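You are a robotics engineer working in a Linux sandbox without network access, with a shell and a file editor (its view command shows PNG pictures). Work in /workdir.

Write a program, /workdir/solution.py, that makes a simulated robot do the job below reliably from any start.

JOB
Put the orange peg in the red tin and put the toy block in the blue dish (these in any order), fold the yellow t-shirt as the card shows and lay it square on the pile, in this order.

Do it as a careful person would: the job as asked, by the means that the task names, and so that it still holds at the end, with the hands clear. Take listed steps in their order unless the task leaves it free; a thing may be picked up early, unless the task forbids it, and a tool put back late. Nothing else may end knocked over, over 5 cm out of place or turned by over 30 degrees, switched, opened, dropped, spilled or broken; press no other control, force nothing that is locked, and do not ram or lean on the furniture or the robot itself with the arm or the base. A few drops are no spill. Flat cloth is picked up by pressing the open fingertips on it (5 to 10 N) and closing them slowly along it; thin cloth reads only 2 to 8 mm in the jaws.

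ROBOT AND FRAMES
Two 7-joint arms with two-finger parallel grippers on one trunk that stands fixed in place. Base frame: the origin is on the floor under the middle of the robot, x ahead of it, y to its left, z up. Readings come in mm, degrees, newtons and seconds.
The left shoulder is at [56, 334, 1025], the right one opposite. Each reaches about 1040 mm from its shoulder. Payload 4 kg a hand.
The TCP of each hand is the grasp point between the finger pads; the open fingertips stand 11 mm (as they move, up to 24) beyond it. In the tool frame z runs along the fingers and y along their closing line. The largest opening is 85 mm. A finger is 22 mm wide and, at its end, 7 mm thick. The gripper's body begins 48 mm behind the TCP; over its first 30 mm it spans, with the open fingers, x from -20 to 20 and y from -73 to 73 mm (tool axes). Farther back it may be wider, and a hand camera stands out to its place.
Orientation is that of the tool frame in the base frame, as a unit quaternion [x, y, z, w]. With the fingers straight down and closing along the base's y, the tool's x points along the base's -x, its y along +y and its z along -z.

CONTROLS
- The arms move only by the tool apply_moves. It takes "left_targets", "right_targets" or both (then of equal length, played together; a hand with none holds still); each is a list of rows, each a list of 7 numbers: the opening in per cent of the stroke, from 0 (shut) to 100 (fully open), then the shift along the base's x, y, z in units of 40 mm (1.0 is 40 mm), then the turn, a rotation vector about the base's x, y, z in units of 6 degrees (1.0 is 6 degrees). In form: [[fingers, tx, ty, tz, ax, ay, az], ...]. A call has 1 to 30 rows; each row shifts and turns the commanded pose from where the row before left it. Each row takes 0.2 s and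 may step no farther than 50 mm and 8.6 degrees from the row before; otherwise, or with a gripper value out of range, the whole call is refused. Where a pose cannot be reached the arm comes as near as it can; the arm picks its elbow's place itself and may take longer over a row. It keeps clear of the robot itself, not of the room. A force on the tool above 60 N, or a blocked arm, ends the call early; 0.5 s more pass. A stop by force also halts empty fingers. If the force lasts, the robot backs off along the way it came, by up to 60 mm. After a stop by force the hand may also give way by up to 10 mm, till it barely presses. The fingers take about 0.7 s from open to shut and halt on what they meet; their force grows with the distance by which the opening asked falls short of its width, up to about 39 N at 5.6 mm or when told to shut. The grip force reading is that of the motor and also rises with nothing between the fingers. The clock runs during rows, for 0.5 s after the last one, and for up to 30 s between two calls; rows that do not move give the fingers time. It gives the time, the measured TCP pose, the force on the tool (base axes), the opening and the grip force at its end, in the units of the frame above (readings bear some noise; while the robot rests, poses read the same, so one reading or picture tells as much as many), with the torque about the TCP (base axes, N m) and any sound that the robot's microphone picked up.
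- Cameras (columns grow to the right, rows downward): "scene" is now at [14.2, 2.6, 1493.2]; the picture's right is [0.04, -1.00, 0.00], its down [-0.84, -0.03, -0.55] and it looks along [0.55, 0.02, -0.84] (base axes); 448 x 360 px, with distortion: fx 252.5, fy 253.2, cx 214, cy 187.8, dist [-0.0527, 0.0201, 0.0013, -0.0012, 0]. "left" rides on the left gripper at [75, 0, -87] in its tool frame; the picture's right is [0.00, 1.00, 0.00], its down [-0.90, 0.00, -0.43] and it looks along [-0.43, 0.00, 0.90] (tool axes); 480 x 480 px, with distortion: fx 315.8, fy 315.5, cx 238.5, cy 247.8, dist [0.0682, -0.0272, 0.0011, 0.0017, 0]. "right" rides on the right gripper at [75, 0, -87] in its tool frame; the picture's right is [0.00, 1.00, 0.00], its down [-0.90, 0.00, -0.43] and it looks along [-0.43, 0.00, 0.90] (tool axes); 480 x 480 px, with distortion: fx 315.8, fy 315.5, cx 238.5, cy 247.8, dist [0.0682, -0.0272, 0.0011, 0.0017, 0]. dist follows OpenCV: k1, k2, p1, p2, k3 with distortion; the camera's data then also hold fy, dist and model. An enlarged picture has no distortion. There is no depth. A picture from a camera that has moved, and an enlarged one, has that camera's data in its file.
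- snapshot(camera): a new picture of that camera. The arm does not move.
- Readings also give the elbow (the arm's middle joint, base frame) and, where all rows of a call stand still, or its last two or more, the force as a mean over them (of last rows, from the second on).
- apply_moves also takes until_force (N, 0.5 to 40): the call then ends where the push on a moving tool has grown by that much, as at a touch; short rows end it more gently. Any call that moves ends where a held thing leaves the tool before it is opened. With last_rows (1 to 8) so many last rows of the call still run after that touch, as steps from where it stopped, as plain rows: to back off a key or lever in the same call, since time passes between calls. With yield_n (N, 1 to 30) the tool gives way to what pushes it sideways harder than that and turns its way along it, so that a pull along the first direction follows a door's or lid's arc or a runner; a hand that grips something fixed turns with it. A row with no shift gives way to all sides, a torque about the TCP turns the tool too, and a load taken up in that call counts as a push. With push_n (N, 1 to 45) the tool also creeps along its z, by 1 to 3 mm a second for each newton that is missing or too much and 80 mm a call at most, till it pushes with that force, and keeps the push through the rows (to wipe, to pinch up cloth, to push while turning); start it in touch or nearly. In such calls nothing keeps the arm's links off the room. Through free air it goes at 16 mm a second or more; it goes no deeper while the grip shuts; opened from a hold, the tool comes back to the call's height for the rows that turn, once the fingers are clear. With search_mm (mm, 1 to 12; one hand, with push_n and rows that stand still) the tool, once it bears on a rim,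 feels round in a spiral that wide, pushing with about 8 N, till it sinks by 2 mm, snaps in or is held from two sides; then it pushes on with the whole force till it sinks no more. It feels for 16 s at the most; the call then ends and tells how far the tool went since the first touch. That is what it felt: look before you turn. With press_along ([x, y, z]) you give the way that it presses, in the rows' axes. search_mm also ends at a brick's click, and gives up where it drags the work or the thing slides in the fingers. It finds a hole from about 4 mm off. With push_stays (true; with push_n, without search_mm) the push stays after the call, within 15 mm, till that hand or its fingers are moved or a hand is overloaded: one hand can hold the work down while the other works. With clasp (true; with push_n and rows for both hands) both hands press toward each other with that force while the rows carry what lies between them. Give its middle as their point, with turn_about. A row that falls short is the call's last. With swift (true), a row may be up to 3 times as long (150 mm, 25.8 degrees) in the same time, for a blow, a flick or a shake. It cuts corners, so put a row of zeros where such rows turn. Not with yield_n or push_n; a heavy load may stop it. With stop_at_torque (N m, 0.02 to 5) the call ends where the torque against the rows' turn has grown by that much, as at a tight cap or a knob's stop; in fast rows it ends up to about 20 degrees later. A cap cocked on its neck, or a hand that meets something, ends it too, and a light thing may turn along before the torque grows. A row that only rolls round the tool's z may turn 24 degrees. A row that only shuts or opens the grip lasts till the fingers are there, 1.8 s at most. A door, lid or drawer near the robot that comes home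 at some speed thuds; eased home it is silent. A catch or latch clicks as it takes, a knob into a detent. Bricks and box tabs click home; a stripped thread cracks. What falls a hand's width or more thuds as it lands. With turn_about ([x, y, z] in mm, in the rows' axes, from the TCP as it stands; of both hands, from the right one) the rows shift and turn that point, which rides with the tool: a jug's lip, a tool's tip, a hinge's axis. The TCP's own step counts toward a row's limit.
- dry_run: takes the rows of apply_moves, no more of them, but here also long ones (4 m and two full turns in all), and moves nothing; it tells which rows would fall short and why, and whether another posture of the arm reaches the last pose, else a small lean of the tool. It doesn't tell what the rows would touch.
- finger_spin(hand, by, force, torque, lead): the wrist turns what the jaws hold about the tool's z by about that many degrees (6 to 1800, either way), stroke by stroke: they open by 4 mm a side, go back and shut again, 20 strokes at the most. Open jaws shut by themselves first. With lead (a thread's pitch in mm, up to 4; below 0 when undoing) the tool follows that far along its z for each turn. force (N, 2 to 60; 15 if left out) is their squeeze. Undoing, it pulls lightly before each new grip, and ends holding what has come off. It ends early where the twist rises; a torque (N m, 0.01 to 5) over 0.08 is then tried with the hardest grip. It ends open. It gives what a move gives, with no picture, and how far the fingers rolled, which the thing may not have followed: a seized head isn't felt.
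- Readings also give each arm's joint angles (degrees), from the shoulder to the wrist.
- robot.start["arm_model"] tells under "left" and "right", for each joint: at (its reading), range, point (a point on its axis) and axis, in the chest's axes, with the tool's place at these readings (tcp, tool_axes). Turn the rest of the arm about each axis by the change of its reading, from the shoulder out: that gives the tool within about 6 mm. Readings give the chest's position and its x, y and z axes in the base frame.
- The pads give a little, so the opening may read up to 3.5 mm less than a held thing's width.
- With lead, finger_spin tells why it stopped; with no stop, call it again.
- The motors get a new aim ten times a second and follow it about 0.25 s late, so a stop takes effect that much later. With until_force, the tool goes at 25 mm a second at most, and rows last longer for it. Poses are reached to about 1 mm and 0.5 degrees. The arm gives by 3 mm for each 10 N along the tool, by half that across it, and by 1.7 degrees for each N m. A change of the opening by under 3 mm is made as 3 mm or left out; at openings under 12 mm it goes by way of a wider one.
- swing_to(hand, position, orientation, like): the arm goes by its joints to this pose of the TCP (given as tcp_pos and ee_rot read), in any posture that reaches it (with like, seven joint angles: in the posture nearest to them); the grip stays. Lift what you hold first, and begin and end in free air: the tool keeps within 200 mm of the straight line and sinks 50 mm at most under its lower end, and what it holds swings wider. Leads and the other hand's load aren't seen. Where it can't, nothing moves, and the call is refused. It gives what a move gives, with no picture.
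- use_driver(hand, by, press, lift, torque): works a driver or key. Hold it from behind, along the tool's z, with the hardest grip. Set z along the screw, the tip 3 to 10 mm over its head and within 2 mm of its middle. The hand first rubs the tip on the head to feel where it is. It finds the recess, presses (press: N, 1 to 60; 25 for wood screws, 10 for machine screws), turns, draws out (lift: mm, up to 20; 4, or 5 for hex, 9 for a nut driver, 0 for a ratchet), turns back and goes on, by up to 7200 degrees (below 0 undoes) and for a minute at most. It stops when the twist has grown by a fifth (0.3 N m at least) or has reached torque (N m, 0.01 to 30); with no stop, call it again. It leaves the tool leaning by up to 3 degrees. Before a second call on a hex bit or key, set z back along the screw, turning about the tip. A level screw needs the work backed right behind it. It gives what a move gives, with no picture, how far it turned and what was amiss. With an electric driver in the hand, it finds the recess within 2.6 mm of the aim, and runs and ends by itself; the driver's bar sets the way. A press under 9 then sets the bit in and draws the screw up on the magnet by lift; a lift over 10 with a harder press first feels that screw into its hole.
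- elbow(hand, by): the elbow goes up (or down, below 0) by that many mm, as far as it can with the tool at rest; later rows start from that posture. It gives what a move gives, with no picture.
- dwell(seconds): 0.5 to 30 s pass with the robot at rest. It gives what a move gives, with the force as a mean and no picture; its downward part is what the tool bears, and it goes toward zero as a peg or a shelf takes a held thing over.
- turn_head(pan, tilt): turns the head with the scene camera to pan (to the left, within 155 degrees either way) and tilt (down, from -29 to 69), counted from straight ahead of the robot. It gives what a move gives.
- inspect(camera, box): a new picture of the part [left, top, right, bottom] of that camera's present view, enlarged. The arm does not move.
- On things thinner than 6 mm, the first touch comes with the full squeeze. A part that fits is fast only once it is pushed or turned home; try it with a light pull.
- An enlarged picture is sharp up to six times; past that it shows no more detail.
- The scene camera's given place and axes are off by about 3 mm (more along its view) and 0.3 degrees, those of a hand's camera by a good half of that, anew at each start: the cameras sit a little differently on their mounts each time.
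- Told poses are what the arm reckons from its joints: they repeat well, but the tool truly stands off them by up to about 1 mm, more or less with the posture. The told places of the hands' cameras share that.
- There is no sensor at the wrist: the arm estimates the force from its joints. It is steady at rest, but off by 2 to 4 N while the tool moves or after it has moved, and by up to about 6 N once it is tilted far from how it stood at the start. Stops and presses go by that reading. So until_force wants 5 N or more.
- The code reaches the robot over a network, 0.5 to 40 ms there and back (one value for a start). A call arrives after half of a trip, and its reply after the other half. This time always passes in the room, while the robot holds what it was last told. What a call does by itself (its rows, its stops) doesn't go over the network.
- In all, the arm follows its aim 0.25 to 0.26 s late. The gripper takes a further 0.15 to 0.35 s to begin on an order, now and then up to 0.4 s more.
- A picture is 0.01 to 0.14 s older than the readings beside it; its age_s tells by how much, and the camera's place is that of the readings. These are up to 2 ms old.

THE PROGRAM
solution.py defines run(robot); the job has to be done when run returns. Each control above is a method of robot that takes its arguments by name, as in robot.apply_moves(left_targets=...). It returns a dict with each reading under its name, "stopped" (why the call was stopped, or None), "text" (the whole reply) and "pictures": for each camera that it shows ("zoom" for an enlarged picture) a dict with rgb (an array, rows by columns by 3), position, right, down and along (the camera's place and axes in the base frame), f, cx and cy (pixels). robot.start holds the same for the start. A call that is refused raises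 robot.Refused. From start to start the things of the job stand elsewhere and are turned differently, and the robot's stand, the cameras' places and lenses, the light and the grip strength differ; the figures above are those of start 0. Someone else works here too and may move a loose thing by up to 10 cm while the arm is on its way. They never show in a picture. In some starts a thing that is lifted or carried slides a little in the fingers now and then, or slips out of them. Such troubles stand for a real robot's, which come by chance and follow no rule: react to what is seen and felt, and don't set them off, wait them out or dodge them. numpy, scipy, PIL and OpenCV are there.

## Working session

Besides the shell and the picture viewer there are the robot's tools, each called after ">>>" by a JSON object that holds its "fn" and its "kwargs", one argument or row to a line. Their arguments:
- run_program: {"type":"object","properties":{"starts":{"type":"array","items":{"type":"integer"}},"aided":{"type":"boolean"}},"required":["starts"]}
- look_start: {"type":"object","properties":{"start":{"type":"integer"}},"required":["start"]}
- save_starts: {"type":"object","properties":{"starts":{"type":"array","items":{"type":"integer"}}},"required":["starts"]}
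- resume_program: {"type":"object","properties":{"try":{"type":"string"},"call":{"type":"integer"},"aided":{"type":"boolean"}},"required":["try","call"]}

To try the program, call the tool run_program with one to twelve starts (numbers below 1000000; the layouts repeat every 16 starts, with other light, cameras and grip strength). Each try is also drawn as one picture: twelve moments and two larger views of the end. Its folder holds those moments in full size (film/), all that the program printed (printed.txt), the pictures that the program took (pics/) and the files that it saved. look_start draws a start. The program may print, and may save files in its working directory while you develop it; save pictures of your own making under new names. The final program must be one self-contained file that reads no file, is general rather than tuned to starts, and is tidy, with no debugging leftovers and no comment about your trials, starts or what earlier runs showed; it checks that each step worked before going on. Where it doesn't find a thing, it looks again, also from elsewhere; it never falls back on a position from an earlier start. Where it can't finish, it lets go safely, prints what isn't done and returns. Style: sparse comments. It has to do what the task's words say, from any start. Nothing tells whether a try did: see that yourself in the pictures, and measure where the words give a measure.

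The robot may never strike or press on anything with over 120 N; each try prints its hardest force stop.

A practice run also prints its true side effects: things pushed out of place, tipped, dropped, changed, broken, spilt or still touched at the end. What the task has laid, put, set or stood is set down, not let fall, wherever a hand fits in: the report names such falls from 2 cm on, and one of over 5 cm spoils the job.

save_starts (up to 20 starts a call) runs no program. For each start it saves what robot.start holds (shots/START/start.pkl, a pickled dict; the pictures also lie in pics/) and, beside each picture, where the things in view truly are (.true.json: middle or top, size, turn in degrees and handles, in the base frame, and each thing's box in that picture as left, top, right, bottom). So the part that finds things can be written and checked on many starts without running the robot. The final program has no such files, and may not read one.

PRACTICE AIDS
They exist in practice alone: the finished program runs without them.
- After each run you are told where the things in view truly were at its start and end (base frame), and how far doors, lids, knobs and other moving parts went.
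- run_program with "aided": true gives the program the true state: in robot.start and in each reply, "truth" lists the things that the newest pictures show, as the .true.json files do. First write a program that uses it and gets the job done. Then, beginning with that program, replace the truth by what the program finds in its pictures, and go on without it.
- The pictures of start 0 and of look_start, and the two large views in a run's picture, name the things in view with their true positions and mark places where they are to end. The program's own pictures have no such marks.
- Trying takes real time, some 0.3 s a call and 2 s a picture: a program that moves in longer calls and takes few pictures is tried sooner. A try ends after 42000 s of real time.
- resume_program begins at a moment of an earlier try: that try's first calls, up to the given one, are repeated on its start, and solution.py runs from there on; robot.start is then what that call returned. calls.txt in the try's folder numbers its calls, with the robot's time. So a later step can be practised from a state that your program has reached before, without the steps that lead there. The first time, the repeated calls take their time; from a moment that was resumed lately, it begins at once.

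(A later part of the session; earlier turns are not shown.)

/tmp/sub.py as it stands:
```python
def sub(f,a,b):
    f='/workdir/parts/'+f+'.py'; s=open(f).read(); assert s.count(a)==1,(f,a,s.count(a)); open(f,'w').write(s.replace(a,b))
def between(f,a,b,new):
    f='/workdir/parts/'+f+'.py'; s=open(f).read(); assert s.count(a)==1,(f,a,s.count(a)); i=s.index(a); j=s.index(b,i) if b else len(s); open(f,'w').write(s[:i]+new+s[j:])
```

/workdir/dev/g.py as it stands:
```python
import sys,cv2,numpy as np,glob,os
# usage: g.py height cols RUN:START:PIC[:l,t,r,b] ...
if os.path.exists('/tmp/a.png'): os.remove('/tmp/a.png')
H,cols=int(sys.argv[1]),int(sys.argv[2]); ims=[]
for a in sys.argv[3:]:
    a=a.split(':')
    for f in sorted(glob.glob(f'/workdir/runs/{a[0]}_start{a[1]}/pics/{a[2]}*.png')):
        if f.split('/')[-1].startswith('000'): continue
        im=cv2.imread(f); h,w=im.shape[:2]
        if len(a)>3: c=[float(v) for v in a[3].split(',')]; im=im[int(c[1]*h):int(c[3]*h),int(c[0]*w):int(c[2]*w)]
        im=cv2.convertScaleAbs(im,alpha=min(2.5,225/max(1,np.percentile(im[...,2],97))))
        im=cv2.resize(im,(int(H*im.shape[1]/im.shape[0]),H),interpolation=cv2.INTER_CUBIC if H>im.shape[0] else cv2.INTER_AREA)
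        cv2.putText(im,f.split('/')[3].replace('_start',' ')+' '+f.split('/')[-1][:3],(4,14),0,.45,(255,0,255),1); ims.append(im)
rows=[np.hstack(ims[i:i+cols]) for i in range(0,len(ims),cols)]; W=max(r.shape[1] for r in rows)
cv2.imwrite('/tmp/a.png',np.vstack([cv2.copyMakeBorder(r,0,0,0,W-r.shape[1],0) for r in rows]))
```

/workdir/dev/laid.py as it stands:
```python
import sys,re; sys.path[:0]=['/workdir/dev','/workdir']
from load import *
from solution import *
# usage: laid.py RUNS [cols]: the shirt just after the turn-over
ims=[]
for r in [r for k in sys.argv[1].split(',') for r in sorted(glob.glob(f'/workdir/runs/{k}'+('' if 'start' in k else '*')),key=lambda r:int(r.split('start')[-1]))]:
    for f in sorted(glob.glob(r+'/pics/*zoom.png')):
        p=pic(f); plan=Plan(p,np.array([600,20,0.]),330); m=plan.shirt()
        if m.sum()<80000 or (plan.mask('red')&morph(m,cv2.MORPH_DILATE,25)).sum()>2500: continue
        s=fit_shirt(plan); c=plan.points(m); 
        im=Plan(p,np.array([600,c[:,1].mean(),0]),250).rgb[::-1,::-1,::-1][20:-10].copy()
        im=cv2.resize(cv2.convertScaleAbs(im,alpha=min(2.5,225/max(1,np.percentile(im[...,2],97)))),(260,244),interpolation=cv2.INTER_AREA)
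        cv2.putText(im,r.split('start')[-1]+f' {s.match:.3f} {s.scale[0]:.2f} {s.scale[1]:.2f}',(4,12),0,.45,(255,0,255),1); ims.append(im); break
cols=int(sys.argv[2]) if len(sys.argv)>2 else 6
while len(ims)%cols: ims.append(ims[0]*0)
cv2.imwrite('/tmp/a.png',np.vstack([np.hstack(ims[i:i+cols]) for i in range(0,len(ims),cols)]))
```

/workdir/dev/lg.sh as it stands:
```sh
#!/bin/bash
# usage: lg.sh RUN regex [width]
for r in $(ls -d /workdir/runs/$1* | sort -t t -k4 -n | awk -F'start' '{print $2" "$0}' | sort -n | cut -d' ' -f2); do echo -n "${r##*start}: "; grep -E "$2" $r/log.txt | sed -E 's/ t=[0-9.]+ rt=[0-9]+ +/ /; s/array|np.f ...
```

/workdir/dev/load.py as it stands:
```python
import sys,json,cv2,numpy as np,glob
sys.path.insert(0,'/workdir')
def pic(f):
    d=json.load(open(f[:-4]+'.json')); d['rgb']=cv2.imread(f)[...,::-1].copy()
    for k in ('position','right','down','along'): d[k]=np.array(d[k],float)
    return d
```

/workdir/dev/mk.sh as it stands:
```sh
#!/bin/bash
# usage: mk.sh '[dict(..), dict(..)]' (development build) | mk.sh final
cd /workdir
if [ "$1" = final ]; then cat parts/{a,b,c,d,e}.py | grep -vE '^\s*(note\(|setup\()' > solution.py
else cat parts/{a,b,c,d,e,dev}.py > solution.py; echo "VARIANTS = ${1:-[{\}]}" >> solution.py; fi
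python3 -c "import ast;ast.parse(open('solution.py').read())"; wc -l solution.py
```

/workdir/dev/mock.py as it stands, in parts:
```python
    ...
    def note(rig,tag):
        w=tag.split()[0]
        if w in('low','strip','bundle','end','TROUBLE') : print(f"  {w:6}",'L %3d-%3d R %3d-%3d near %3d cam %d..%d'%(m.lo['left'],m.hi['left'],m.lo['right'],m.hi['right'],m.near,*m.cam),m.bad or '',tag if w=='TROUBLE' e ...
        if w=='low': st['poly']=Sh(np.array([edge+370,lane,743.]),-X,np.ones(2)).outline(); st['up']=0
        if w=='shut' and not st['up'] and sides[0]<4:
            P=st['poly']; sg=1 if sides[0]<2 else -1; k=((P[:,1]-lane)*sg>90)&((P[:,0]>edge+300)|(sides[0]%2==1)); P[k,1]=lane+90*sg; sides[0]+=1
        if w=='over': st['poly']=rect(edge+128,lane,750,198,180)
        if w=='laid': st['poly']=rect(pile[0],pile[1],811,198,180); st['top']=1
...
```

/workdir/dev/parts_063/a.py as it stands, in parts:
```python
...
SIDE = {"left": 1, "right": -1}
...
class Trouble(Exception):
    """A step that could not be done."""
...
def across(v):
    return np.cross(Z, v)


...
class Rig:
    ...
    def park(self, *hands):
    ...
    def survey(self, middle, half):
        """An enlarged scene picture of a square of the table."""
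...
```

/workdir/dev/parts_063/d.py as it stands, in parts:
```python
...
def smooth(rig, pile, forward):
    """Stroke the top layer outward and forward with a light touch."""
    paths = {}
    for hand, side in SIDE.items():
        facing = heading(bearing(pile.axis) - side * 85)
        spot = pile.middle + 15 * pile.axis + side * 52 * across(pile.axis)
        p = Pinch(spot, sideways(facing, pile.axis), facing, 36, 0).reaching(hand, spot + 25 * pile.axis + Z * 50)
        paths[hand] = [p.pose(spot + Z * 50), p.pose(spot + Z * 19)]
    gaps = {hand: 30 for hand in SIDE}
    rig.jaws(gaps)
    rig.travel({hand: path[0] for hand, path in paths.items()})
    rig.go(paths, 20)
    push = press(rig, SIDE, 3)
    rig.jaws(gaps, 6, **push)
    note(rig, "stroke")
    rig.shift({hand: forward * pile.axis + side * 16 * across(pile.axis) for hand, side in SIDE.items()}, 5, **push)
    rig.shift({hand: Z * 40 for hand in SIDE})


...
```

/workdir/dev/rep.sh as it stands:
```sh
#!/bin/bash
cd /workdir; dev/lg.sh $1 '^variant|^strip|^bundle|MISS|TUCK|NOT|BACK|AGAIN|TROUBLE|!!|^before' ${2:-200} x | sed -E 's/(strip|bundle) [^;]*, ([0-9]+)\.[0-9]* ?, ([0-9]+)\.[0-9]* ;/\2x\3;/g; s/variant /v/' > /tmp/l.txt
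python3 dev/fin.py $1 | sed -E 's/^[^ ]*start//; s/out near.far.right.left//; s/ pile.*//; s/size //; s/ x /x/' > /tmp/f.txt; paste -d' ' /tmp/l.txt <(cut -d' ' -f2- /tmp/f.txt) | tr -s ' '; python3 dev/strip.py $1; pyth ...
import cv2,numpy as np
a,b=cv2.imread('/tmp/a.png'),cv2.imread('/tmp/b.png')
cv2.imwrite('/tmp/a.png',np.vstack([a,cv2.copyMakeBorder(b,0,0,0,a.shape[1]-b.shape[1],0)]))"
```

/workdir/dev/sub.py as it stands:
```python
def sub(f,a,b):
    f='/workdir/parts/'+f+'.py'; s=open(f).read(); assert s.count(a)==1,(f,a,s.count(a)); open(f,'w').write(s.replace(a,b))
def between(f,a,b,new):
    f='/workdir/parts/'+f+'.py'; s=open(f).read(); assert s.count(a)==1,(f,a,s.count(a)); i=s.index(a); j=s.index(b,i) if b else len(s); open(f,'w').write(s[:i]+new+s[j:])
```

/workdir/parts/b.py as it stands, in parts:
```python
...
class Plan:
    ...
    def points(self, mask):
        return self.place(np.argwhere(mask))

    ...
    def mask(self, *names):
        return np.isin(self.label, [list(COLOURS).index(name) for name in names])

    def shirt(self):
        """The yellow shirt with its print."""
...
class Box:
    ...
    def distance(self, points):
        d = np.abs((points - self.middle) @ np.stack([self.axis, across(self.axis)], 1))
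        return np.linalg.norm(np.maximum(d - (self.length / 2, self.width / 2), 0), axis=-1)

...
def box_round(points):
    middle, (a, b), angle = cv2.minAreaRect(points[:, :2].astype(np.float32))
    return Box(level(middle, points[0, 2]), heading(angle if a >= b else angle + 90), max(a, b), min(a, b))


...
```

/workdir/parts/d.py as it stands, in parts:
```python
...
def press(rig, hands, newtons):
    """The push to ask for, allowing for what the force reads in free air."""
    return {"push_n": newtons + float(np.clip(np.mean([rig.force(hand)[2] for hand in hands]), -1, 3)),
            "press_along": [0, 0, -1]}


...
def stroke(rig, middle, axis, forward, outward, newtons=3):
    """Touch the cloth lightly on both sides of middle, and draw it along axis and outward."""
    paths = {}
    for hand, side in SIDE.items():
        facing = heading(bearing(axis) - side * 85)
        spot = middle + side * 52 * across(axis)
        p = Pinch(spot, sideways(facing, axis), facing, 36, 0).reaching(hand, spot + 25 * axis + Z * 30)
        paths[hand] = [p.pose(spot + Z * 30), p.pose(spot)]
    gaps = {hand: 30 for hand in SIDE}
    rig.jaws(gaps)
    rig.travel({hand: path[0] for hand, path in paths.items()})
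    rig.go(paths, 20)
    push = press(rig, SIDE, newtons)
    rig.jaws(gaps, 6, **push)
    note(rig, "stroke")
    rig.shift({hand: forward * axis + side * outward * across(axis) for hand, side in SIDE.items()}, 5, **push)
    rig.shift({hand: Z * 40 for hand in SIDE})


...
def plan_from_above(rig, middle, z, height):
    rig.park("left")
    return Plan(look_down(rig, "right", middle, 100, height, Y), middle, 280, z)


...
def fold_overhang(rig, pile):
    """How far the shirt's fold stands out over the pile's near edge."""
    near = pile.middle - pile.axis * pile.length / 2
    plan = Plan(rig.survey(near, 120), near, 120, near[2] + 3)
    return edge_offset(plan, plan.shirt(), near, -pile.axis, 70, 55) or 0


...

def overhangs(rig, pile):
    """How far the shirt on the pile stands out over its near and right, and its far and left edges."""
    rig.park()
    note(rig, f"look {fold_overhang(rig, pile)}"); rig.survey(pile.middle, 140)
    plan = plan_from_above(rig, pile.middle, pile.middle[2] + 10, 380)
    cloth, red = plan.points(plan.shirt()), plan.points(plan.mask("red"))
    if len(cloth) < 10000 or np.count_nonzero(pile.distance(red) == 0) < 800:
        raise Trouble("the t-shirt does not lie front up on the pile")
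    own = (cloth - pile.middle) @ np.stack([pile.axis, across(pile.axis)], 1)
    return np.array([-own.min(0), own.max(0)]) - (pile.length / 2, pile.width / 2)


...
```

```bash
cd /workdir && ls runs | tail -2 && grep -n "flipped\|straighten_side\|def tuck\|def stroke" parts/*.py | cut -c1-140; python3 dev/laid.py 044_start43,044_start50,057_start70,063_start84,060_start71 5
```

```text
071_start84
072_start91
parts/b.py:191:    flipped_sleeves: tuple = ()
parts/b.py:229:    flipped = tuple(hand for hand, side in SIDE.items()
parts/b.py:231:    return replace(shirt, match=1 - best.fun, face_up=(plan.mask("red") & mask).sum() > 800, flipped_sleeves=flipped)
parts/d.py:148:def stroke(rig, middle, axis, forward, outward, newtons=3):
parts/d.py:282:def tuck(rig, hand, place, out, bulge):
parts/d.py:324:def straighten_side(rig, shirt, hand, half):
parts/e.py:18:        if hand in shirt.flipped_sleeves:
parts/e.py:29:    for step in (fold_side, straighten_side):
```

View /tmp/a.png

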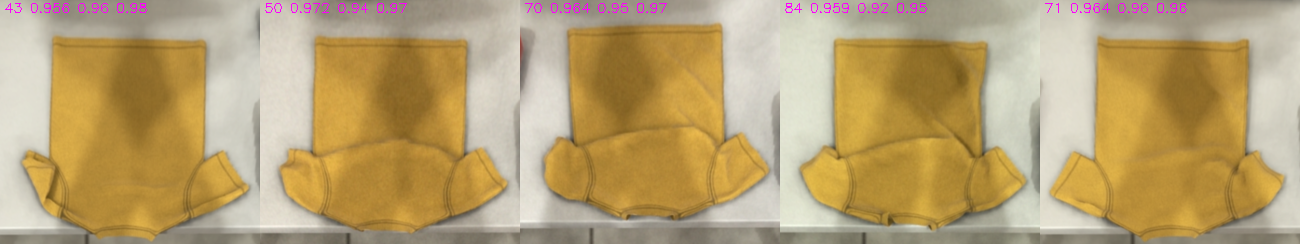

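```bash
cd /workdir/dev && python3 - <<'E'
from sub import *
between('d','def overhangs(rig','','''def shirt_on_pile(rig, pile):
    """The shirt's points, and how far it stands out over the pile's near and right, and far and left edges."""
    rig.park()
    note(rig, f"look {fold_overhang(rig, pile)}"); rig.survey(pile.middle, 140)
    plan = plan_from_above(rig, pile.middle, pile.middle[2] + 10, 380)
    cloth, red = plan.points(plan.shirt()), plan.points(plan.mask("red"))
    if len(cloth) < 10000 or np.count_nonzero(pile.distance(red) == 0) < 800:
        raise Trouble("the t-shirt does not lie front up on the pile")
    own = (cloth - pile.middle) @ np.stack([pile.axis, across(pile.axis)], 1)
    return cloth, np.array([-own.min(0), own.max(0)]) - (pile.length / 2, pile.width / 2)


def finish_on_pile(rig, pile):
    """Smooth the shirt, the more forward the farther back it lies, and check its size, edges and shape."""
    near, far = shirt_on_pile(rig, pile)[1][:, 0]
    stroke(rig, pile.middle + 15 * pile.axis + 19 * Z, pile.axis, np.clip(8 + (near - far) / 2, 0, 22), 16)
    cloth, over = shirt_on_pile(rig, pile)
    box, off = box_round(cloth), np.abs([*over, over.sum(0)]).max()
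    note(rig, f"end {off:.0f}")
    if off > 25:
        raise Trouble(f"the t-shirt lies on the pile, but its size or an edge is {off:.0f} mm off")
    if len(cloth) < 0.83 * box.length * box.width:
        raise Trouble("the t-shirt lies on the pile, but it is not square")
''')
sub('d','def stroke(rig, middle, axis, forward, outward, newtons=3):','def stroke(rig, middle, axis, forward, outward):')
sub('d','push = press(rig, SIDE, newtons)','push = press(rig, SIDE, 3)')
E
cd ..; dev/mk.sh; timeout 500 python3 dev/mock.py 3 10 0 2>&1 | tail -8 | cut -c1-200
```

```text
1246 solution.py
  strip  L 304-718 R 288-717 near 167 cam -115..28 {'left/shake<let_go<fold_side': 718, 'left/<genexpr><move<go': 716, 'right/shake<let_go<fold_side': 717, 'right/<genexpr><move<go': 715} 
  bundle L 367-684 R 371-684 near 133 cam -105..0  
  end    L 336-710 R 294-651 near  84 cam -103..0  
start 0
  low    L 310-698 R 327-706 near 156 cam -179..180  
  strip  L 275-718 R 331-716 near 168 cam -115..27 {'left/shake<let_go<fold_side': 718, 'left/<genexpr><move<go': 715, 'right/shake<let_go<fold_side': 716} 
  bundle L 368-680 R 391-695 near 133 cam -105..0  
  end    L 323-697 R 289-629 near  84 cam -103..0  
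```

>>> {"fn": "run_program", "kwargs": {
  "starts": [83,84,86,91,95,96,98,99,100,101,102,107]
}}

```text
start 83: the program ran to its end; ended at 331 s after 215 calls; force stops 0; side effects: none; picture: runs/073_start83/film.png
truly, at the start (base frame, mm): orange peg middle [500.0, 358.0, 748.0], turned 108.0 degrees; red tin top [705.0, 385.0, 744.0], turned -90.0 degrees; toy block middle [663.0, -162.0, 756.0], turned 6.0 degrees; blue dish top [745.0, -370.0, 744.0], turned -90.0 degrees; yellow t-shirt middle [688.0, 54.0, 742.0], its own corners (two of the hem, then the upper outer ends) [[482.0, 203.0, 742.0], [484.0, -98.0, 743.0], [790.0, -176.0, 743.0], [787.0, 285.0, 743.0]], the middle of its top edge [868.0, 55.0, 742.0], 100% lying open; folded green t-shirt middle [580.0, -330.0, 791.0], turned -90.0 degrees; red tin middle [705.0, 385.0, 760.0], turned -90.0 degrees; folded cream t-shirt middle [582.0, -325.0, 770.0], turned -89.0 degrees; folded blue t-shirt middle [577.0, -331.0, 750.0], turned -91.0 degrees
truly, at the end (base frame, mm): orange peg middle [714.0, 384.0, 752.0], turned -172.0 degrees; red tin top [705.0, 385.0, 744.0], turned -90.0 degrees; toy block middle [744.0, -369.0, 760.0], turned -3.0 degrees; blue dish top [745.0, -370.0, 744.0], turned -90.0 degrees; yellow t-shirt middle [575.0, -336.0, 813.0], its own corners (two of the hem, then the upper outer ends) [[661.0, -309.0, 815.0], [648.0, -355.0, 812.0], [586.0, -272.0, 810.0], [596.0, -380.0, 816.0]], the middle of its top edge [667.0, -335.0, 817.0], 25% lying open; folded green t-shirt middle [581.0, -330.0, 791.0], turned -90.0 degrees; folded cream t-shirt middle [582.0, -325.0, 770.0], turned -89.0 degrees; folded blue t-shirt middle [577.0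, -331.0, 750.0], turned -91.0 degrees; red tin middle [705.0, 385.0, 760.0], turned -90.0 degrees; blue dish middle [745.0, -370.0, 750.0], turned -90.0 degrees

start 84: the program ran to its end; ended at 319 s after 219 calls; force stops 0; side effects: none; picture: runs/073_start84/film.png
truly, at the start (base frame, mm): orange peg middle [518.0, 287.0, 748.0], turned 12.0 degrees; red tin top [655.0, 385.0, 744.0], turned -90.0 degrees; toy block middle [693.0, -256.0, 756.0], turned 173.0 degrees; blue dish top [695.0, -370.0, 744.0], turned -90.0 degrees; yellow t-shirt middle [616.0, 59.0, 742.0], its own corners (two of the hem, then the upper outer ends) [[406.0, 203.0, 742.0], [416.0, -98.0, 742.0], [725.0, -167.0, 743.0], [709.0, 293.0, 743.0]], the middle of its top edge [796.0, 65.0, 742.0], 100% lying open; folded green t-shirt middle [531.0, -330.0, 791.0], turned -90.0 degrees; folded cream t-shirt middle [532.0, -325.0, 770.0], turned -89.0 degrees; folded blue t-shirt middle [527.0, -331.0, 750.0], turned -91.0 degrees; red tin middle [655.0, 385.0, 760.0], turned -90.0 degrees; blue dish middle [695.0, -370.0, 750.0], turned -90.0 degrees
truly, at the end (base frame, mm): orange peg middle [657.0, 384.0, 752.0], turned 0.0 degrees; red tin top [655.0, 385.0, 744.0], turned -90.0 degrees; toy block middle [695.0, -371.0, 760.0], turned 87.0 degrees; blue dish top [695.0, -370.0, 744.0], turned -90.0 degrees; yellow t-shirt middle [521.0, -328.0, 813.0], its own corners (two of the hem, then the upper outer ends) [[607.0, -306.0, 810.0], [580.0, -401.0, 811.0], [546.0, -293.0, 809.0], [483.0, -336.0, 810.0]], the middle of its top edge [614.0, -337.0, 805.0], 29% lying open; folded green t-shirt middle [531.0, -330.0, 791.0], turned -90.0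 degrees; folded cream t-shirt middle [532.0, -325.0, 770.0], turned -89.0 degrees; folded blue t-shirt middle [527.0, -331.0, 750.0], turned -91.0 degrees; red tin middle [655.0, 385.0, 760.0], turned -90.0 degrees; blue dish middle [695.0, -370.0, 750.0], turned -90.0 degrees
Not done: folding the t-shirt on to the pile (the t-shirt lies on the pile, but its size or an edge is 40 mm off).

start 86: the program ran to its end; ended at 322 s after 217 calls; force stops 0; side effects: none; picture: runs/073_start86/film.png
truly, at the start (base frame, mm): orange peg middle [560.0, 444.0, 748.0], turned 9.0 degrees; red tin top [655.0, 335.0, 744.0], turned -90.0 degrees; toy block middle [776.0, -267.0, 756.0], turned 148.0 degrees; blue dish top [695.0, -420.0, 744.0], turned -90.0 degrees; yellow t-shirt middle [625.0, -10.0, 742.0], its own corners (two of the hem, then the upper outer ends) [[420.0, 141.0, 742.0], [420.0, -161.0, 743.0], [726.0, -240.0, 743.0], [726.0, 220.0, 743.0]], the middle of its top edge [805.0, -10.0, 742.0], 100% lying open; folded green t-shirt middle [530.0, -380.0, 791.0], turned -90.0 degrees; red tin middle [655.0, 335.0, 760.0], turned -90.0 degrees; folded cream t-shirt middle [532.0, -375.0, 770.0], turned -89.0 degrees; folded blue t-shirt middle [527.0, -381.0, 750.0], turned -91.0 degrees; blue dish middle [695.0, -420.0, 750.0], turned -90.0 degrees
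truly, at the end (base frame, mm): orange peg middle [656.0, 330.0, 752.0], turned -3.0 degrees; red tin top [655.0, 335.0, 744.0], turned -90.0 degrees; toy block middle [693.0, -421.0, 760.0], turned 172.0 degrees; blue dish top [695.0, -420.0, 744.0], turned -90.0 degrees; yellow t-shirt middle [518.0, -385.0, 813.0], its own corners (two of the hem, then the upper outer ends) [[616.0, -357.0, 813.0], [611.0, -407.0, 811.0], [534.0, -333.0, 810.0], [518.0, -424.0, 814.0]], the middle of its top edge [607.0, -385.0, 812.0], 27% lying open; folded green t-shirt middle [531.0, -380.0, 791.0], turned -90.0 degrees; folded cream t-shirt middle [532.0, -375.0, 770.0], turned -89.0 degrees; folded blue t-shirt middle [527.0, -381.0, 750.0], turned -91.0 degrees; blue dish middle [695.0, -420.0, 750.0], turned -90.0 degrees; red tin middle [655.0, 335.0, 760.0], turned -90.0 degrees

start 91: the program ran to its end; ended at 347 s after 228 calls; force stops 0; side effects: none; picture: runs/073_start91/film.png
truly, at the start (base frame, mm): orange peg middle [473.0, 322.0, 748.0], turned -24.0 degrees; red tin top [655.0, 385.0, 744.0], turned -90.0 degrees; toy block middle [561.0, -155.0, 756.0], turned -71.0 degrees; blue dish top [770.0, -289.0, 744.0], turned 100.0 degrees; yellow t-shirt middle [625.0, 40.0, 742.0], its own corners (two of the hem, then the upper outer ends) [[420.0, 191.0, 742.0], [420.0, -111.0, 743.0], [726.0, -190.0, 743.0], [726.0, 270.0, 743.0]], the middle of its top edge [805.0, 40.0, 742.0], 100% lying open; folded green t-shirt middle [530.0, -330.0, 791.0], turned -90.0 degrees; folded cream t-shirt middle [532.0, -325.0, 770.0], turned -89.0 degrees; folded blue t-shirt middle [527.0, -331.0, 750.0], turned -91.0 degrees;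 red tin middle [655.0, 385.0, 760.0], turned -90.0 degrees
truly, at the end (base frame, mm): orange peg middle [652.0, 382.0, 752.0], turned 10.0 degrees; red tin top [655.0, 385.0, 744.0], turned -90.0 degrees; toy block middle [768.0, -290.0, 760.0], turned -87.0 degrees; blue dish top [770.0, -289.0, 744.0], turned 100.0 degrees; yellow t-shirt middle [493.0, -331.0, 818.0], its own corners (two of the hem, then the upper outer ends) [[554.0, -302.0, 810.0], [575.0, -358.0, 814.0], [494.0, -295.0, 812.0], [520.0, -360.0, 817.0]], the middle of its top edge [585.0, -315.0, 807.0], 25% lying open; folded green t-shirt middle [531.0, -330.0, 791.0], turned -90.0 degrees; folded cream t-shirt middle [532.0, -325.0, 770.0], turned -89.0 degrees; folded blue t-shirt middle [527.0, -331.0, 750.0], turned -91.0 degrees; red tin middle [655.0, 385.0, 760.0], turned -90.0 degrees
Not done: folding the t-shirt on to the pile (the t-shirt lies on the pile, but its size or an edge is 28 mm off).

start 95: the program ran to its end; ended at 328 s after 215 calls; force stops 0; side effects: none; picture: runs/073_start95/film.png
truly, at the start (base frame, mm): orange peg middle [517.0, 438.0, 748.0], turned 131.0 degrees; red tin top [655.0, 385.0, 744.0], turned -90.0 degrees; toy block middle [728.0, -273.0, 756.0], turned -43.0 degrees; blue dish top [695.0, -370.0, 744.0], turned -90.0 degrees; yellow t-shirt middle [633.0, 57.0, 742.0], its own corners (two of the hem, then the upper outer ends) [[441.0, 224.0, 742.0], [416.0, -76.0, 742.0], [714.0, -180.0, 743.0], [752.0, 279.0, 743.0]], the middle of its top edge [812.0, 43.0, 742.0], 100% lying open; folded green t-shirt middle [530.0, -330.0, 791.0], turned -90.0 degrees; folded cream t-shirt middle [532.0,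 -325.0, 770.0], turned -89.0 degrees; folded blue t-shirt middle [527.0, -331.0, 750.0], turned -91.0 degrees; red tin middle [655.0, 385.0, 760.0], turned -90.0 degrees; blue dish middle [695.0, -370.0, 750.0], turned -90.0 degrees
truly, at the end (base frame, mm): orange peg middle [658.0, 384.0, 752.0], turned -176.0 degrees; red tin top [655.0, 385.0, 744.0], turned -90.0 degrees; toy block middle [695.0, -371.0, 760.0], turned -93.0 degrees; blue dish top [695.0, -370.0, 744.0], turned -90.0 degrees; yellow t-shirt middle [515.0, -336.0, 814.0], its own corners (two of the hem, then the upper outer ends) [[593.0, -307.0, 812.0], [602.0, -348.0, 814.0], [503.0, -297.0, 808.0], [525.0, -368.0, 812.0]], the middle of its top edge [609.0, -333.0, 811.0], 27% lying open; folded green t-shirt middle [531.0, -330.0, 791.0], turned -90.0 degrees; folded cream t-shirt middle [532.0, -325.0, 770.0], turned -89.0 degrees; folded blue t-shirt middle [527.0, -331.0, 750.0], turned -91.0 degrees; red tin middle [655.0, 385.0, 760.0], turned -90.0 degrees; blue dish middle [695.0, -370.0, 750.0], turned -90.0 degrees

start 96: the program ran to its end; ended at 339 s after 229 calls; force stops 0; side effects: none; picture: runs/073_start96/film.png
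truly, at the start (base frame, mm): orange peg middle [529.0, 347.0, 748.0], turned -12.0 degrees; red tin top [655.0, 435.0, 744.0], turned -90.0 degrees; toy block middle [752.0, -198.0, 756.0], turned -147.0 degrees; blue dish top [695.0, -320.0, 744.0], turned -90.0 degrees; yellow t-shirt middle [640.0, 113.0, 742.0], its own corners (two of the hem, then the upper outer ends) [[443.0, 274.0, 742.0], [427.0, -27.0, 742.0], [729.0, -123.0, 743.0], [753.0, 337.0, 743.0]], the middle of its top edge [820.0, 103.0, 742.0], 100% lying open; folded green t-shirt middle [530.0, -280.0, 791.0], turned -90.0 degrees; folded cream t-shirt middle [532.0, -275.0, 770.0], turned -89.0 degrees; red tin middle [655.0, 435.0, 760.0], turned -90.0 degrees; folded blue t-shirt middle [527.0, -281.0, 750.0], turned -91.0 degrees; blue dish middle [695.0, -320.0, 750.0], turned -90.0 degrees
truly, at the end (base frame, mm): orange peg middle [661.0, 398.0, 752.0], turned 10.0 degrees; red tin top [655.0, 435.0, 744.0], turned -90.0 degrees; toy block middle [695.0, -322.0, 760.0], turned -179.0 degrees; blue dish top [695.0, -320.0, 744.0], turned -90.0 degrees; yellow t-shirt middle [524.0, -284.0, 813.0], its own corners (two of the hem, then the upper outer ends) [[606.0, -245.0, 816.0], [605.0, -328.0, 809.0], [543.0, -242.0, 808.0], [541.0, -332.0, 815.0]], the middle of its top edge [617.0, -283.0, 804.0], 28% lying open; red tin middle [655.0, 435.0, 760.0], turned -90.0 degrees; folded green t-shirt middle [531.0, -280.0, 791.0], turned -90.0 degrees; folded cream t-shirt middle [532.0, -275.0, 770.0], turned -89.0 degrees; folded blue t-shirt middle [527.0, -281.0, 750.0], turned -91.0 degrees; blue dish middle [695.0, -320.0, 750.0], turned -90.0 degrees

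start 98: the program ran to its end; ended at 322 s after 217 calls; force stops 0; side effects: none; picture: runs/073_start98/film.png
truly, at the start (base frame, mm): orange peg middle [471.0, 388.0, 748.0], turned 29.0 degrees; red tin top [655.0, 385.0, 744.0], turned -90.0 degrees; toy block middle [770.0, -219.0, 756.0], turned -109.0 degrees; blue dish top [695.0, -370.0, 744.0], turned -90.0 degrees; yellow t-shirt middle [641.0, 57.0, 742.0], its own corners (two of the hem, then the upper outer ends) [[442.0, 215.0, 742.0], [430.0, -85.0, 742.0], [732.0, -177.0, 743.0], [751.0, 283.0, 743.0]], the middle of its top edge [821.0, 49.0, 742.0], 100% lying open; folded green t-shirt middle [530.0, -330.0, 791.0], turned -90.0 degrees; folded cream t-shirt middle [532.0, -325.0, 770.0], turned -89.0 degrees; folded blue t-shirt middle [527.0, -331.0, 750.0], turned -91.0 degrees; red tin middle [655.0, 385.0, 760.0], turned -90.0 degrees; blue dish middle [695.0, -370.0, 750.0], turned -90.0 degrees
truly, at the end (base frame, mm): orange peg middle [657.0, 384.0, 752.0], turned 8.0 degrees; red tin top [655.0, 385.0, 744.0], turned -90.0 degrees; toy block middle [695.0, -372.0, 760.0], turned -93.0 degrees; blue dish top [695.0, -370.0, 744.0], turned -90.0 degrees; yellow t-shirt middle [512.0, -339.0, 815.0], its own corners (two of the hem, then the upper outer ends) [[589.0, -320.0, 810.0], [591.0, -364.0, 811.0], [531.0, -290.0, 810.0], [514.0, -397.0, 816.0]], the middle of its top edge [601.0, -334.0, 808.0], 25% lying open; folded green t-shirt middle [531.0, -330.0, 791.0], turned -90.0 degrees; folded cream t-shirt middle [532.0, -325.0, 770.0], turned -89.0 degrees; folded blue t-shirt middle [527.0, -331.0, 750.0], turned -91.0 degrees; red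 tin middle [655.0, 385.0, 760.0], turned -90.0 degrees; blue dish middle [695.0, -370.0, 750.0], turned -90.0 degrees

start 99: the program ran to its end; ended at 331 s after 213 calls; force stops 0; side effects: none; picture: runs/073_start99/film.png
truly, at the start (base frame, mm): orange peg middle [500.0, 358.0, 748.0], turned 108.0 degrees; red tin top [705.0, 385.0, 744.0], turned -90.0 degrees; toy block middle [663.0, -162.0, 756.0], turned 6.0 degrees; blue dish top [745.0, -370.0, 744.0], turned -90.0 degrees; yellow t-shirt middle [688.0, 54.0, 742.0], its own corners (two of the hem, then the upper outer ends) [[482.0, 203.0, 742.0], [484.0, -98.0, 743.0], [790.0, -176.0, 743.0], [787.0, 285.0, 743.0]], the middle of its top edge [868.0, 55.0, 742.0], 100% lying open; folded green t-shirt middle [580.0, -330.0, 791.0], turned -90.0 degrees; folded cream t-shirt middle [582.0, -325.0, 770.0], turned -89.0 degrees; folded blue t-shirt middle [577.0, -331.0, 750.0], turned -91.0 degrees; blue dish middle [745.0, -370.0, 750.0], turned -90.0 degrees; red tin middle [705.0, 385.0, 760.0], turned -90.0 degrees
truly, at the end (base frame, mm): orange peg middle [708.0, 384.0, 752.0], turned -173.0 degrees; red tin top [705.0, 385.0, 744.0], turned -90.0 degrees; toy block middle [742.0, -370.0, 760.0], turned 87.0 degrees; blue dish top [745.0, -370.0, 744.0], turned -90.0 degrees; yellow t-shirt middle [568.0, -333.0, 812.0], its own corners (two of the hem, then the upper outer ends) [[662.0, -287.0, 810.0], [666.0, -366.0, 810.0], [565.0, -264.0, 810.0], [577.0, -382.0, 813.0]], the middle of its top edge [666.0, -331.0, 807.0], 27% lying open; folded green t-shirt middle [584.0, -330.0, 791.0], turned -89.0 degrees; folded cream t-shirt middle [582.0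, -325.0, 770.0], turned -89.0 degrees; folded blue t-shirt middle [577.0, -331.0, 750.0], turned -91.0 degrees; red tin middle [705.0, 385.0, 760.0], turned -90.0 degrees; blue dish middle [745.0, -370.0, 750.0], turned -90.0 degrees

start 100: the program ran to its end; ended at 326 s after 215 calls; force stops 0; side effects: none; picture: runs/073_start100/film.png
truly, at the start (base frame, mm): orange peg middle [518.0, 287.0, 748.0], turned 12.0 degrees; red tin top [655.0, 385.0, 744.0], turned -90.0 degrees; toy block middle [693.0, -256.0, 756.0], turned 173.0 degrees; blue dish top [695.0, -370.0, 744.0], turned -90.0 degrees; yellow t-shirt middle [616.0, 59.0, 742.0], its own corners (two of the hem, then the upper outer ends) [[406.0, 203.0, 742.0], [416.0, -98.0, 742.0], [725.0, -167.0, 743.0], [709.0, 293.0, 743.0]], the middle of its top edge [796.0, 65.0, 742.0], 100% lying open; red tin middle [655.0, 385.0, 760.0], turned -90.0 degrees; folded green t-shirt middle [531.0, -330.0, 791.0], turned -90.0 degrees; folded cream t-shirt middle [532.0, -325.0, 770.0], turned -89.0 degrees; folded blue t-shirt middle [527.0, -331.0, 750.0], turned -91.0 degrees
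truly, at the end (base frame, mm): orange peg middle [658.0, 384.0, 752.0], turned 9.0 degrees; red tin top [655.0, 385.0, 744.0], turned -90.0 degrees; toy block middle [698.0, -372.0, 760.0], turned 87.0 degrees; blue dish top [695.0, -370.0, 744.0], turned -90.0 degrees; yellow t-shirt middle [523.0, -333.0, 813.0], its own corners (two of the hem, then the upper outer ends) [[608.0, -309.0, 810.0], [607.0, -385.0, 810.0], [544.0, -291.0, 810.0], [550.0, -365.0, 812.0]], the middle of its top edge [614.0, -331.0, 809.0], 28% lying open; folded green t-shirt middle [531.0, -330.0, 791.0], turned -90.0 degrees; folded cream t-shirt middle [532.0, -325.0, 770.0], turned -89.0 degrees; folded blue t-shirt middle [527.0, -331.0, 750.0], turned -91.0 degrees; red tin middle [655.0, 385.0, 760.0], turned -90.0 degrees; blue dish middle [695.0, -370.0, 750.0], turned -90.0 degrees

start 101: the program ran to its end; ended at 349 s after 225 calls; force stops 0; side effects: none; picture: runs/073_start101/film.png
truly, at the start (base frame, mm): orange peg middle [545.0, 478.0, 748.0], turned -103.0 degrees; red tin top [655.0, 385.0, 744.0], turned -90.0 degrees; toy block middle [713.0, -223.0, 756.0], turned 2.0 degrees; blue dish top [695.0, -370.0, 744.0], turned -90.0 degrees; yellow t-shirt middle [629.0, 51.0, 742.0], its own corners (two of the hem, then the upper outer ends) [[437.0, 217.0, 742.0], [412.0, -83.0, 742.0], [711.0, -187.0, 743.0], [748.0, 272.0, 743.0]], the middle of its top edge [808.0, 36.0, 742.0], 100% lying open; folded green t-shirt middle [530.0, -330.0, 791.0], turned -90.0 degrees; folded cream t-shirt middle [532.0, -325.0, 770.0], turned -89.0 degrees; folded blue t-shirt middle [527.0, -331.0, 750.0], turned -91.0 degrees; red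 tin middle [655.0, 385.0, 760.0], turned -90.0 degrees; blue dish middle [695.0, -370.0, 750.0], turned -90.0 degrees
truly, at the end (base frame, mm): orange peg middle [661.0, 385.0, 752.0], turned -180.0 degrees; red tin top [655.0, 385.0, 744.0], turned -90.0 degrees; toy block middle [694.0, -370.0, 760.0], turned -3.0 degrees; blue dish top [695.0, -370.0, 744.0], turned -90.0 degrees; yellow t-shirt middle [516.0, -338.0, 814.0], its own corners (two of the hem, then the upper outer ends) [[589.0, -299.0, 810.0], [607.0, -366.0, 808.0], [536.0, -292.0, 811.0], [541.0, -389.0, 821.0]], the middle of its top edge [614.0, -352.0, 806.0], 26% lying open; folded green t-shirt middle [531.0, -330.0, 791.0], turned -90.0 degrees; folded cream t-shirt middle [532.0, -325.0, 770.0], turned -89.0 degrees; folded blue t-shirt middle [527.0, -331.0, 750.0], turned -91.0 degrees; red tin middle [655.0, 385.0, 760.0], turned -90.0 degrees; blue dish middle [695.0, -370.0, 750.0], turned -90.0 degrees

start 102: the program ran to its end; ended at 326 s after 215 calls; force stops 0; side effects: none; picture: runs/073_start102/film.png
truly, at the start (base frame, mm): orange peg middle [560.0, 444.0, 748.0], turned 9.0 degrees; red tin top [655.0, 335.0, 744.0], turned -90.0 degrees; toy block middle [776.0, -267.0, 756.0], turned 148.0 degrees; blue dish top [695.0, -420.0, 744.0], turned -90.0 degrees; yellow t-shirt middle [625.0, -10.0, 742.0], its own corners (two of the hem, then the upper outer ends) [[420.0, 141.0, 742.0], [420.0, -161.0, 743.0], [726.0, -240.0, 743.0], [726.0, 220.0, 743.0]], the middle of its top edge [805.0, -10.0, 742.0], 100% lying open; folded green t-shirt middle [531.0, -380.0, 791.0], turned -90.0 degrees; folded cream t-shirt middle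 [532.0, -375.0, 770.0], turned -89.0 degrees; red tin middle [655.0, 335.0, 760.0], turned -90.0 degrees; folded blue t-shirt middle [527.0, -381.0, 750.0], turned -91.0 degrees; blue dish middle [695.0, -420.0, 750.0], turned -90.0 degrees
truly, at the end (base frame, mm): orange peg middle [656.0, 335.0, 752.0], turned 4.0 degrees; red tin top [655.0, 335.0, 744.0], turned -90.0 degrees; toy block middle [692.0, -422.0, 760.0], turned 172.0 degrees; blue dish top [695.0, -420.0, 744.0], turned -90.0 degrees; yellow t-shirt middle [526.0, -388.0, 813.0], its own corners (two of the hem, then the upper outer ends) [[618.0, -357.0, 811.0], [618.0, -423.0, 810.0], [558.0, -342.0, 810.0], [532.0, -456.0, 819.0]], the middle of its top edge [612.0, -381.0, 808.0], 27% lying open; folded green t-shirt middle [531.0, -380.0, 791.0], turned -90.0 degrees; folded cream t-shirt middle [532.0, -375.0, 770.0], turned -89.0 degrees; folded blue t-shirt middle [527.0, -381.0, 750.0], turned -91.0 degrees; blue dish middle [695.0, -420.0, 750.0], turned -90.0 degrees; red tin middle [655.0, 335.0, 760.0], turned -90.0 degrees

start 107: the program ran to its end; ended at 344 s after 230 calls; force stops 0; side effects: none; picture: runs/073_start107/film.png
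truly, at the start (base frame, mm): orange peg middle [473.0, 322.0, 748.0], turned -24.0 degrees; red tin top [655.0, 385.0, 744.0], turned -90.0 degrees; toy block middle [561.0, -155.0, 756.0], turned -71.0 degrees; blue dish top [770.0, -289.0, 744.0], turned 100.0 degrees; yellow t-shirt middle [625.0, 40.0, 742.0], its own corners (two of the hem, then the upper outer ends) [[420.0, 191.0, 742.0], [420.0, -111.0, 743.0], [726.0, -190.0, 743.0], [726.0, 270.0, 743.0]], the middle of its top edge [805.0, 40.0, 742.0], 100% lying open; folded green t-shirt middle [530.0, -330.0, 791.0], turned -90.0 degrees; folded cream t-shirt middle [532.0, -325.0, 770.0], turned -89.0 degrees; folded blue t-shirt middle [527.0, -331.0, 750.0], turned -91.0 degrees; red tin middle [655.0, 385.0, 760.0], turned -90.0 degrees; blue dish middle [770.0, -289.0, 750.0], turned 100.0 degrees
truly, at the end (base frame, mm): orange peg middle [656.0, 383.0, 752.0], turned 5.0 degrees; red tin top [655.0, 385.0, 744.0], turned -90.0 degrees; toy block middle [769.0, -290.0, 760.0], turned -86.0 degrees; blue dish top [770.0, -289.0, 744.0], turned 100.0 degrees; yellow t-shirt middle [525.0, -329.0, 813.0], its own corners (two of the hem, then the upper outer ends) [[622.0, -313.0, 810.0], [598.0, -374.0, 810.0], [553.0, -292.0, 810.0], [535.0, -368.0, 812.0]], the middle of its top edge [621.0, -333.0, 806.0], 27% lying open; folded green t-shirt middle [531.0, -330.0, 791.0], turned -90.0 degrees; folded cream t-shirt middle [532.0, -325.0, 770.0], turned -89.0 degrees; folded blue t-shirt middle [527.0, -331.0, 750.0], turned -91.0 degrees; red tin middle [655.0, 385.0, 760.0], turned -90.0 degrees
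```

```bash
cd /workdir && dev/rep.sh 073; cat runs/073*/printed.txt | grep -i "not done"
```

```text
83: v0 ;396x169;211x181; [ -8 1 2 -12] 189x172 turn 2 fill 0.92
84: v0 ;391x186;207x213;TROUBLE folding the t-shirt on to the pile: the t-shirt lies on the [-6 2 16 24] 188x217 turn -4 fill 0.85
86: v0 ;397x166;204x175; [-2 -2 -4 0] 194x170 turn -4 fill 0.94
91: v0 ;AGAIN ;392x172;202x182;TROUBLE folding the t-shirt on to the pile: the t-shirt lie [ 12 -28 6 12] 181x199 turn 2 fill 0.88
95: v0 ;402x171;209x189; [-1 -5 4 -6] 191x177 turn 3 fill 0.92
96: v0 ;AGAIN STOP stopped in row 6 left hand: the held thing left the tool; the commanded pose is now the measured o ;397x181;bundle 542.3 , 72. [-7 3 0 6] 192x187 turn -3 fill 0.92
98: v0 ;399x164;211x177; [ 1 -16 -2 -7] 186x170 turn -2 fill 0.91
99: v0 ;380x164;200x180; [-2 6 0 0] 196x173 turn 3 fill 0.93
100: v0 ;391x169;210x190; [-4 -1 4 5] 192x191 turn -1 fill 0.92
101: v0 ;TUCK 15 at 20 ;407x175;218x185; [-1 -5 2 -3] 193x182 turn -1 fill 0.89
102: v0 ;386x167;199x173; [-11 3 -1 -8] 189x172 turn -1 fill 0.94
107: v0 ;AGAIN ;402x169;212x182; [ 0 14 2 12] 198x179 turn -9 fill 0.92
83 v0 0.94 0.96 3/154 -1/168 3/163 collar -1
84 v0 0.93 0.96 0/175 -1/182 -10/163 collar -3
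86 v0 0.96 0.96 1/155 0/165 -2/163 collar -2
91 v0 0.96 0.97 -2/162 0/166 3/171 collar 7
95 v0 0.96 0.96 1/161 1/170 4/153 collar 1
96 v0 0.98 0.95 3/174 -0/179 -5/172 collar 1
98 v0 0.96 0.96 1/152 -0/163 -2/157 collar 3
99 v0 0.96 0.97 -1/160 -0/159 2/145 collar -8
100 v0 0.96 0.96 4/168 -1/166 -3/167 collar 2
101 v0 0.98 0.94 -5/166 1/173 9/159 collar -15
102 v0 0.95 0.97 -1/163 -0/162 -3/150 collar 2
107 v0 0.96 0.96 3/158 2/165 -6/167 collar 9
Not done: folding the t-shirt on to the pile (the t-shirt lies on the pile, but its size or an edge is 40 mm off).
Not done: folding the t-shirt on to the pile (the t-shirt lies on the pile, but its size or an edge is 28 mm off).
```

View /tmp/a.png

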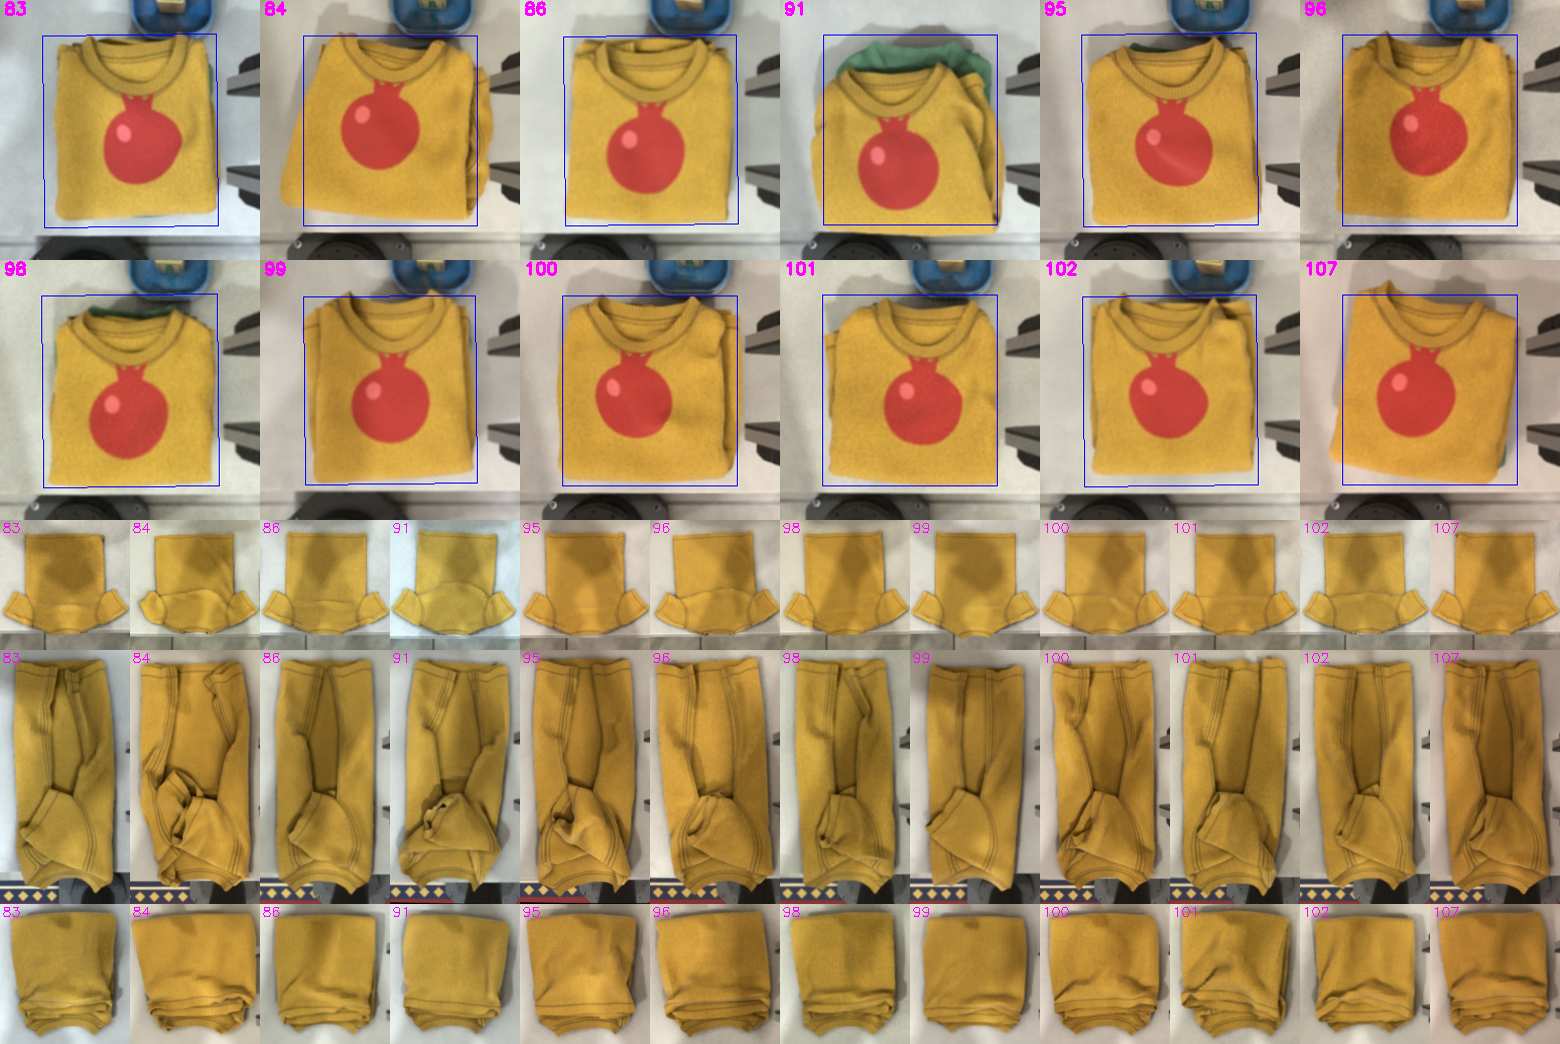

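```bash
cd /workdir && dev/lg.sh 073 '^bulge|AGAIN' 120 x; dev/lg.sh 073_start91 '^hang|^laid|^look|^stroke|^behind|^over|^pile|^shut' 1600; dev/lg.sh 073_start96 '!!|^low|^shirt|^strip|^bundle|STOP' 900 x; n=$(ls runs/073_start91/pics/*zoom.png | tail -13 | xargs -n1 basename | cut -c1-3); python3 dev/g.py 210 7 $(for i in $n; do echo 073:91:$i; done)
```

```text
83: bulge -1 ;bulge -5 ;
84: bulge 8 ;bulge 3 ;
86: bulge -5 ;bulge 3 ;
91: AGAIN ;bulge -4 ;bulge 4 ;
95: bulge -1 ;bulge -0 ;
96: AGAIN STOP stopped in row 6 left hand: the held thing left the tool; the commanded pose is now the measured o ;bulge 4 ;
98: bulge -6 ;bulge -0 ;
99: bulge -3 ;bulge 1 ;
100: bulge -6 ;bulge 7 ;
101: bulge -2 ;bulge 15 ;bulge 0 ;
102: bulge -5 ;bulge 1 ;
107: AGAIN ;bulge -6 ;bulge 6 ;
91: shut | l 749, 163, 744 F7 w3.6 | r 747, -93, 743 F7 w3.2;shut | l 750, 131, 744 F7 w2.9;shut | l 542, 204, 742 F6 w3.2;shut | r 740, -106, 743 F10 w2.3;shut | r 526, -152, 741 F8 w2.0;shut | l 759, 62, 750 F9 w2.9 | r 752, -49, 748 F7 w2.3;over -5 | l 512, 82, 767 F1 w2.9 | r 501, -29, 767 F3 w2.3;pile 528.5 , -332. , 798.75, 1., 0., 0., 198.0, 181.0 | r 436, -398, 938 F1 w40.3;shut | l 506, 73, 751 F11 w5.9 | r 503, 2, 751 F11 w6.8;behind 0 | l 527, 74, 821 F-1 w5.6 | r 524, -1, 821 F2 w6.5;hang | l 405, -285, 978 F0 w5.6 | r 406, -365, 979 F1 w6.5;laid -0.5 | l 548, -284, 818 F2 w5.2 | r 547, -366, 817 F8 w6.5;look 1.5 ;stroke | l 544, -289, 816 F4 w30.4 | r 545, -375, 820 F3 w30.4;look -7.5 ;
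96: AGAIN STOP stopped in row 6 left hand: the held thing left the tool; the commanded pose is now the measured o ;shirt 435.75, 125.09, 743. , 1. , -0.05, 0. , scale=1. , 1.01, match=0.97, face_up=True_, flipped_sleeves= ;low ;shirt 771.4 , 82.52, 743. , -1. , -0.05, 0. , scale=0.98, 1. , match=0.94, face_up=False_, flipped_sleeves= ;strip 573.28, 72.3 , 746. , 1. , 0.06, 0. , 397.43, 181.13 ;bundle 542.3 , 72.28, 748. , 1. , 0.09, 0. , 208.61, 189.97 ;
```

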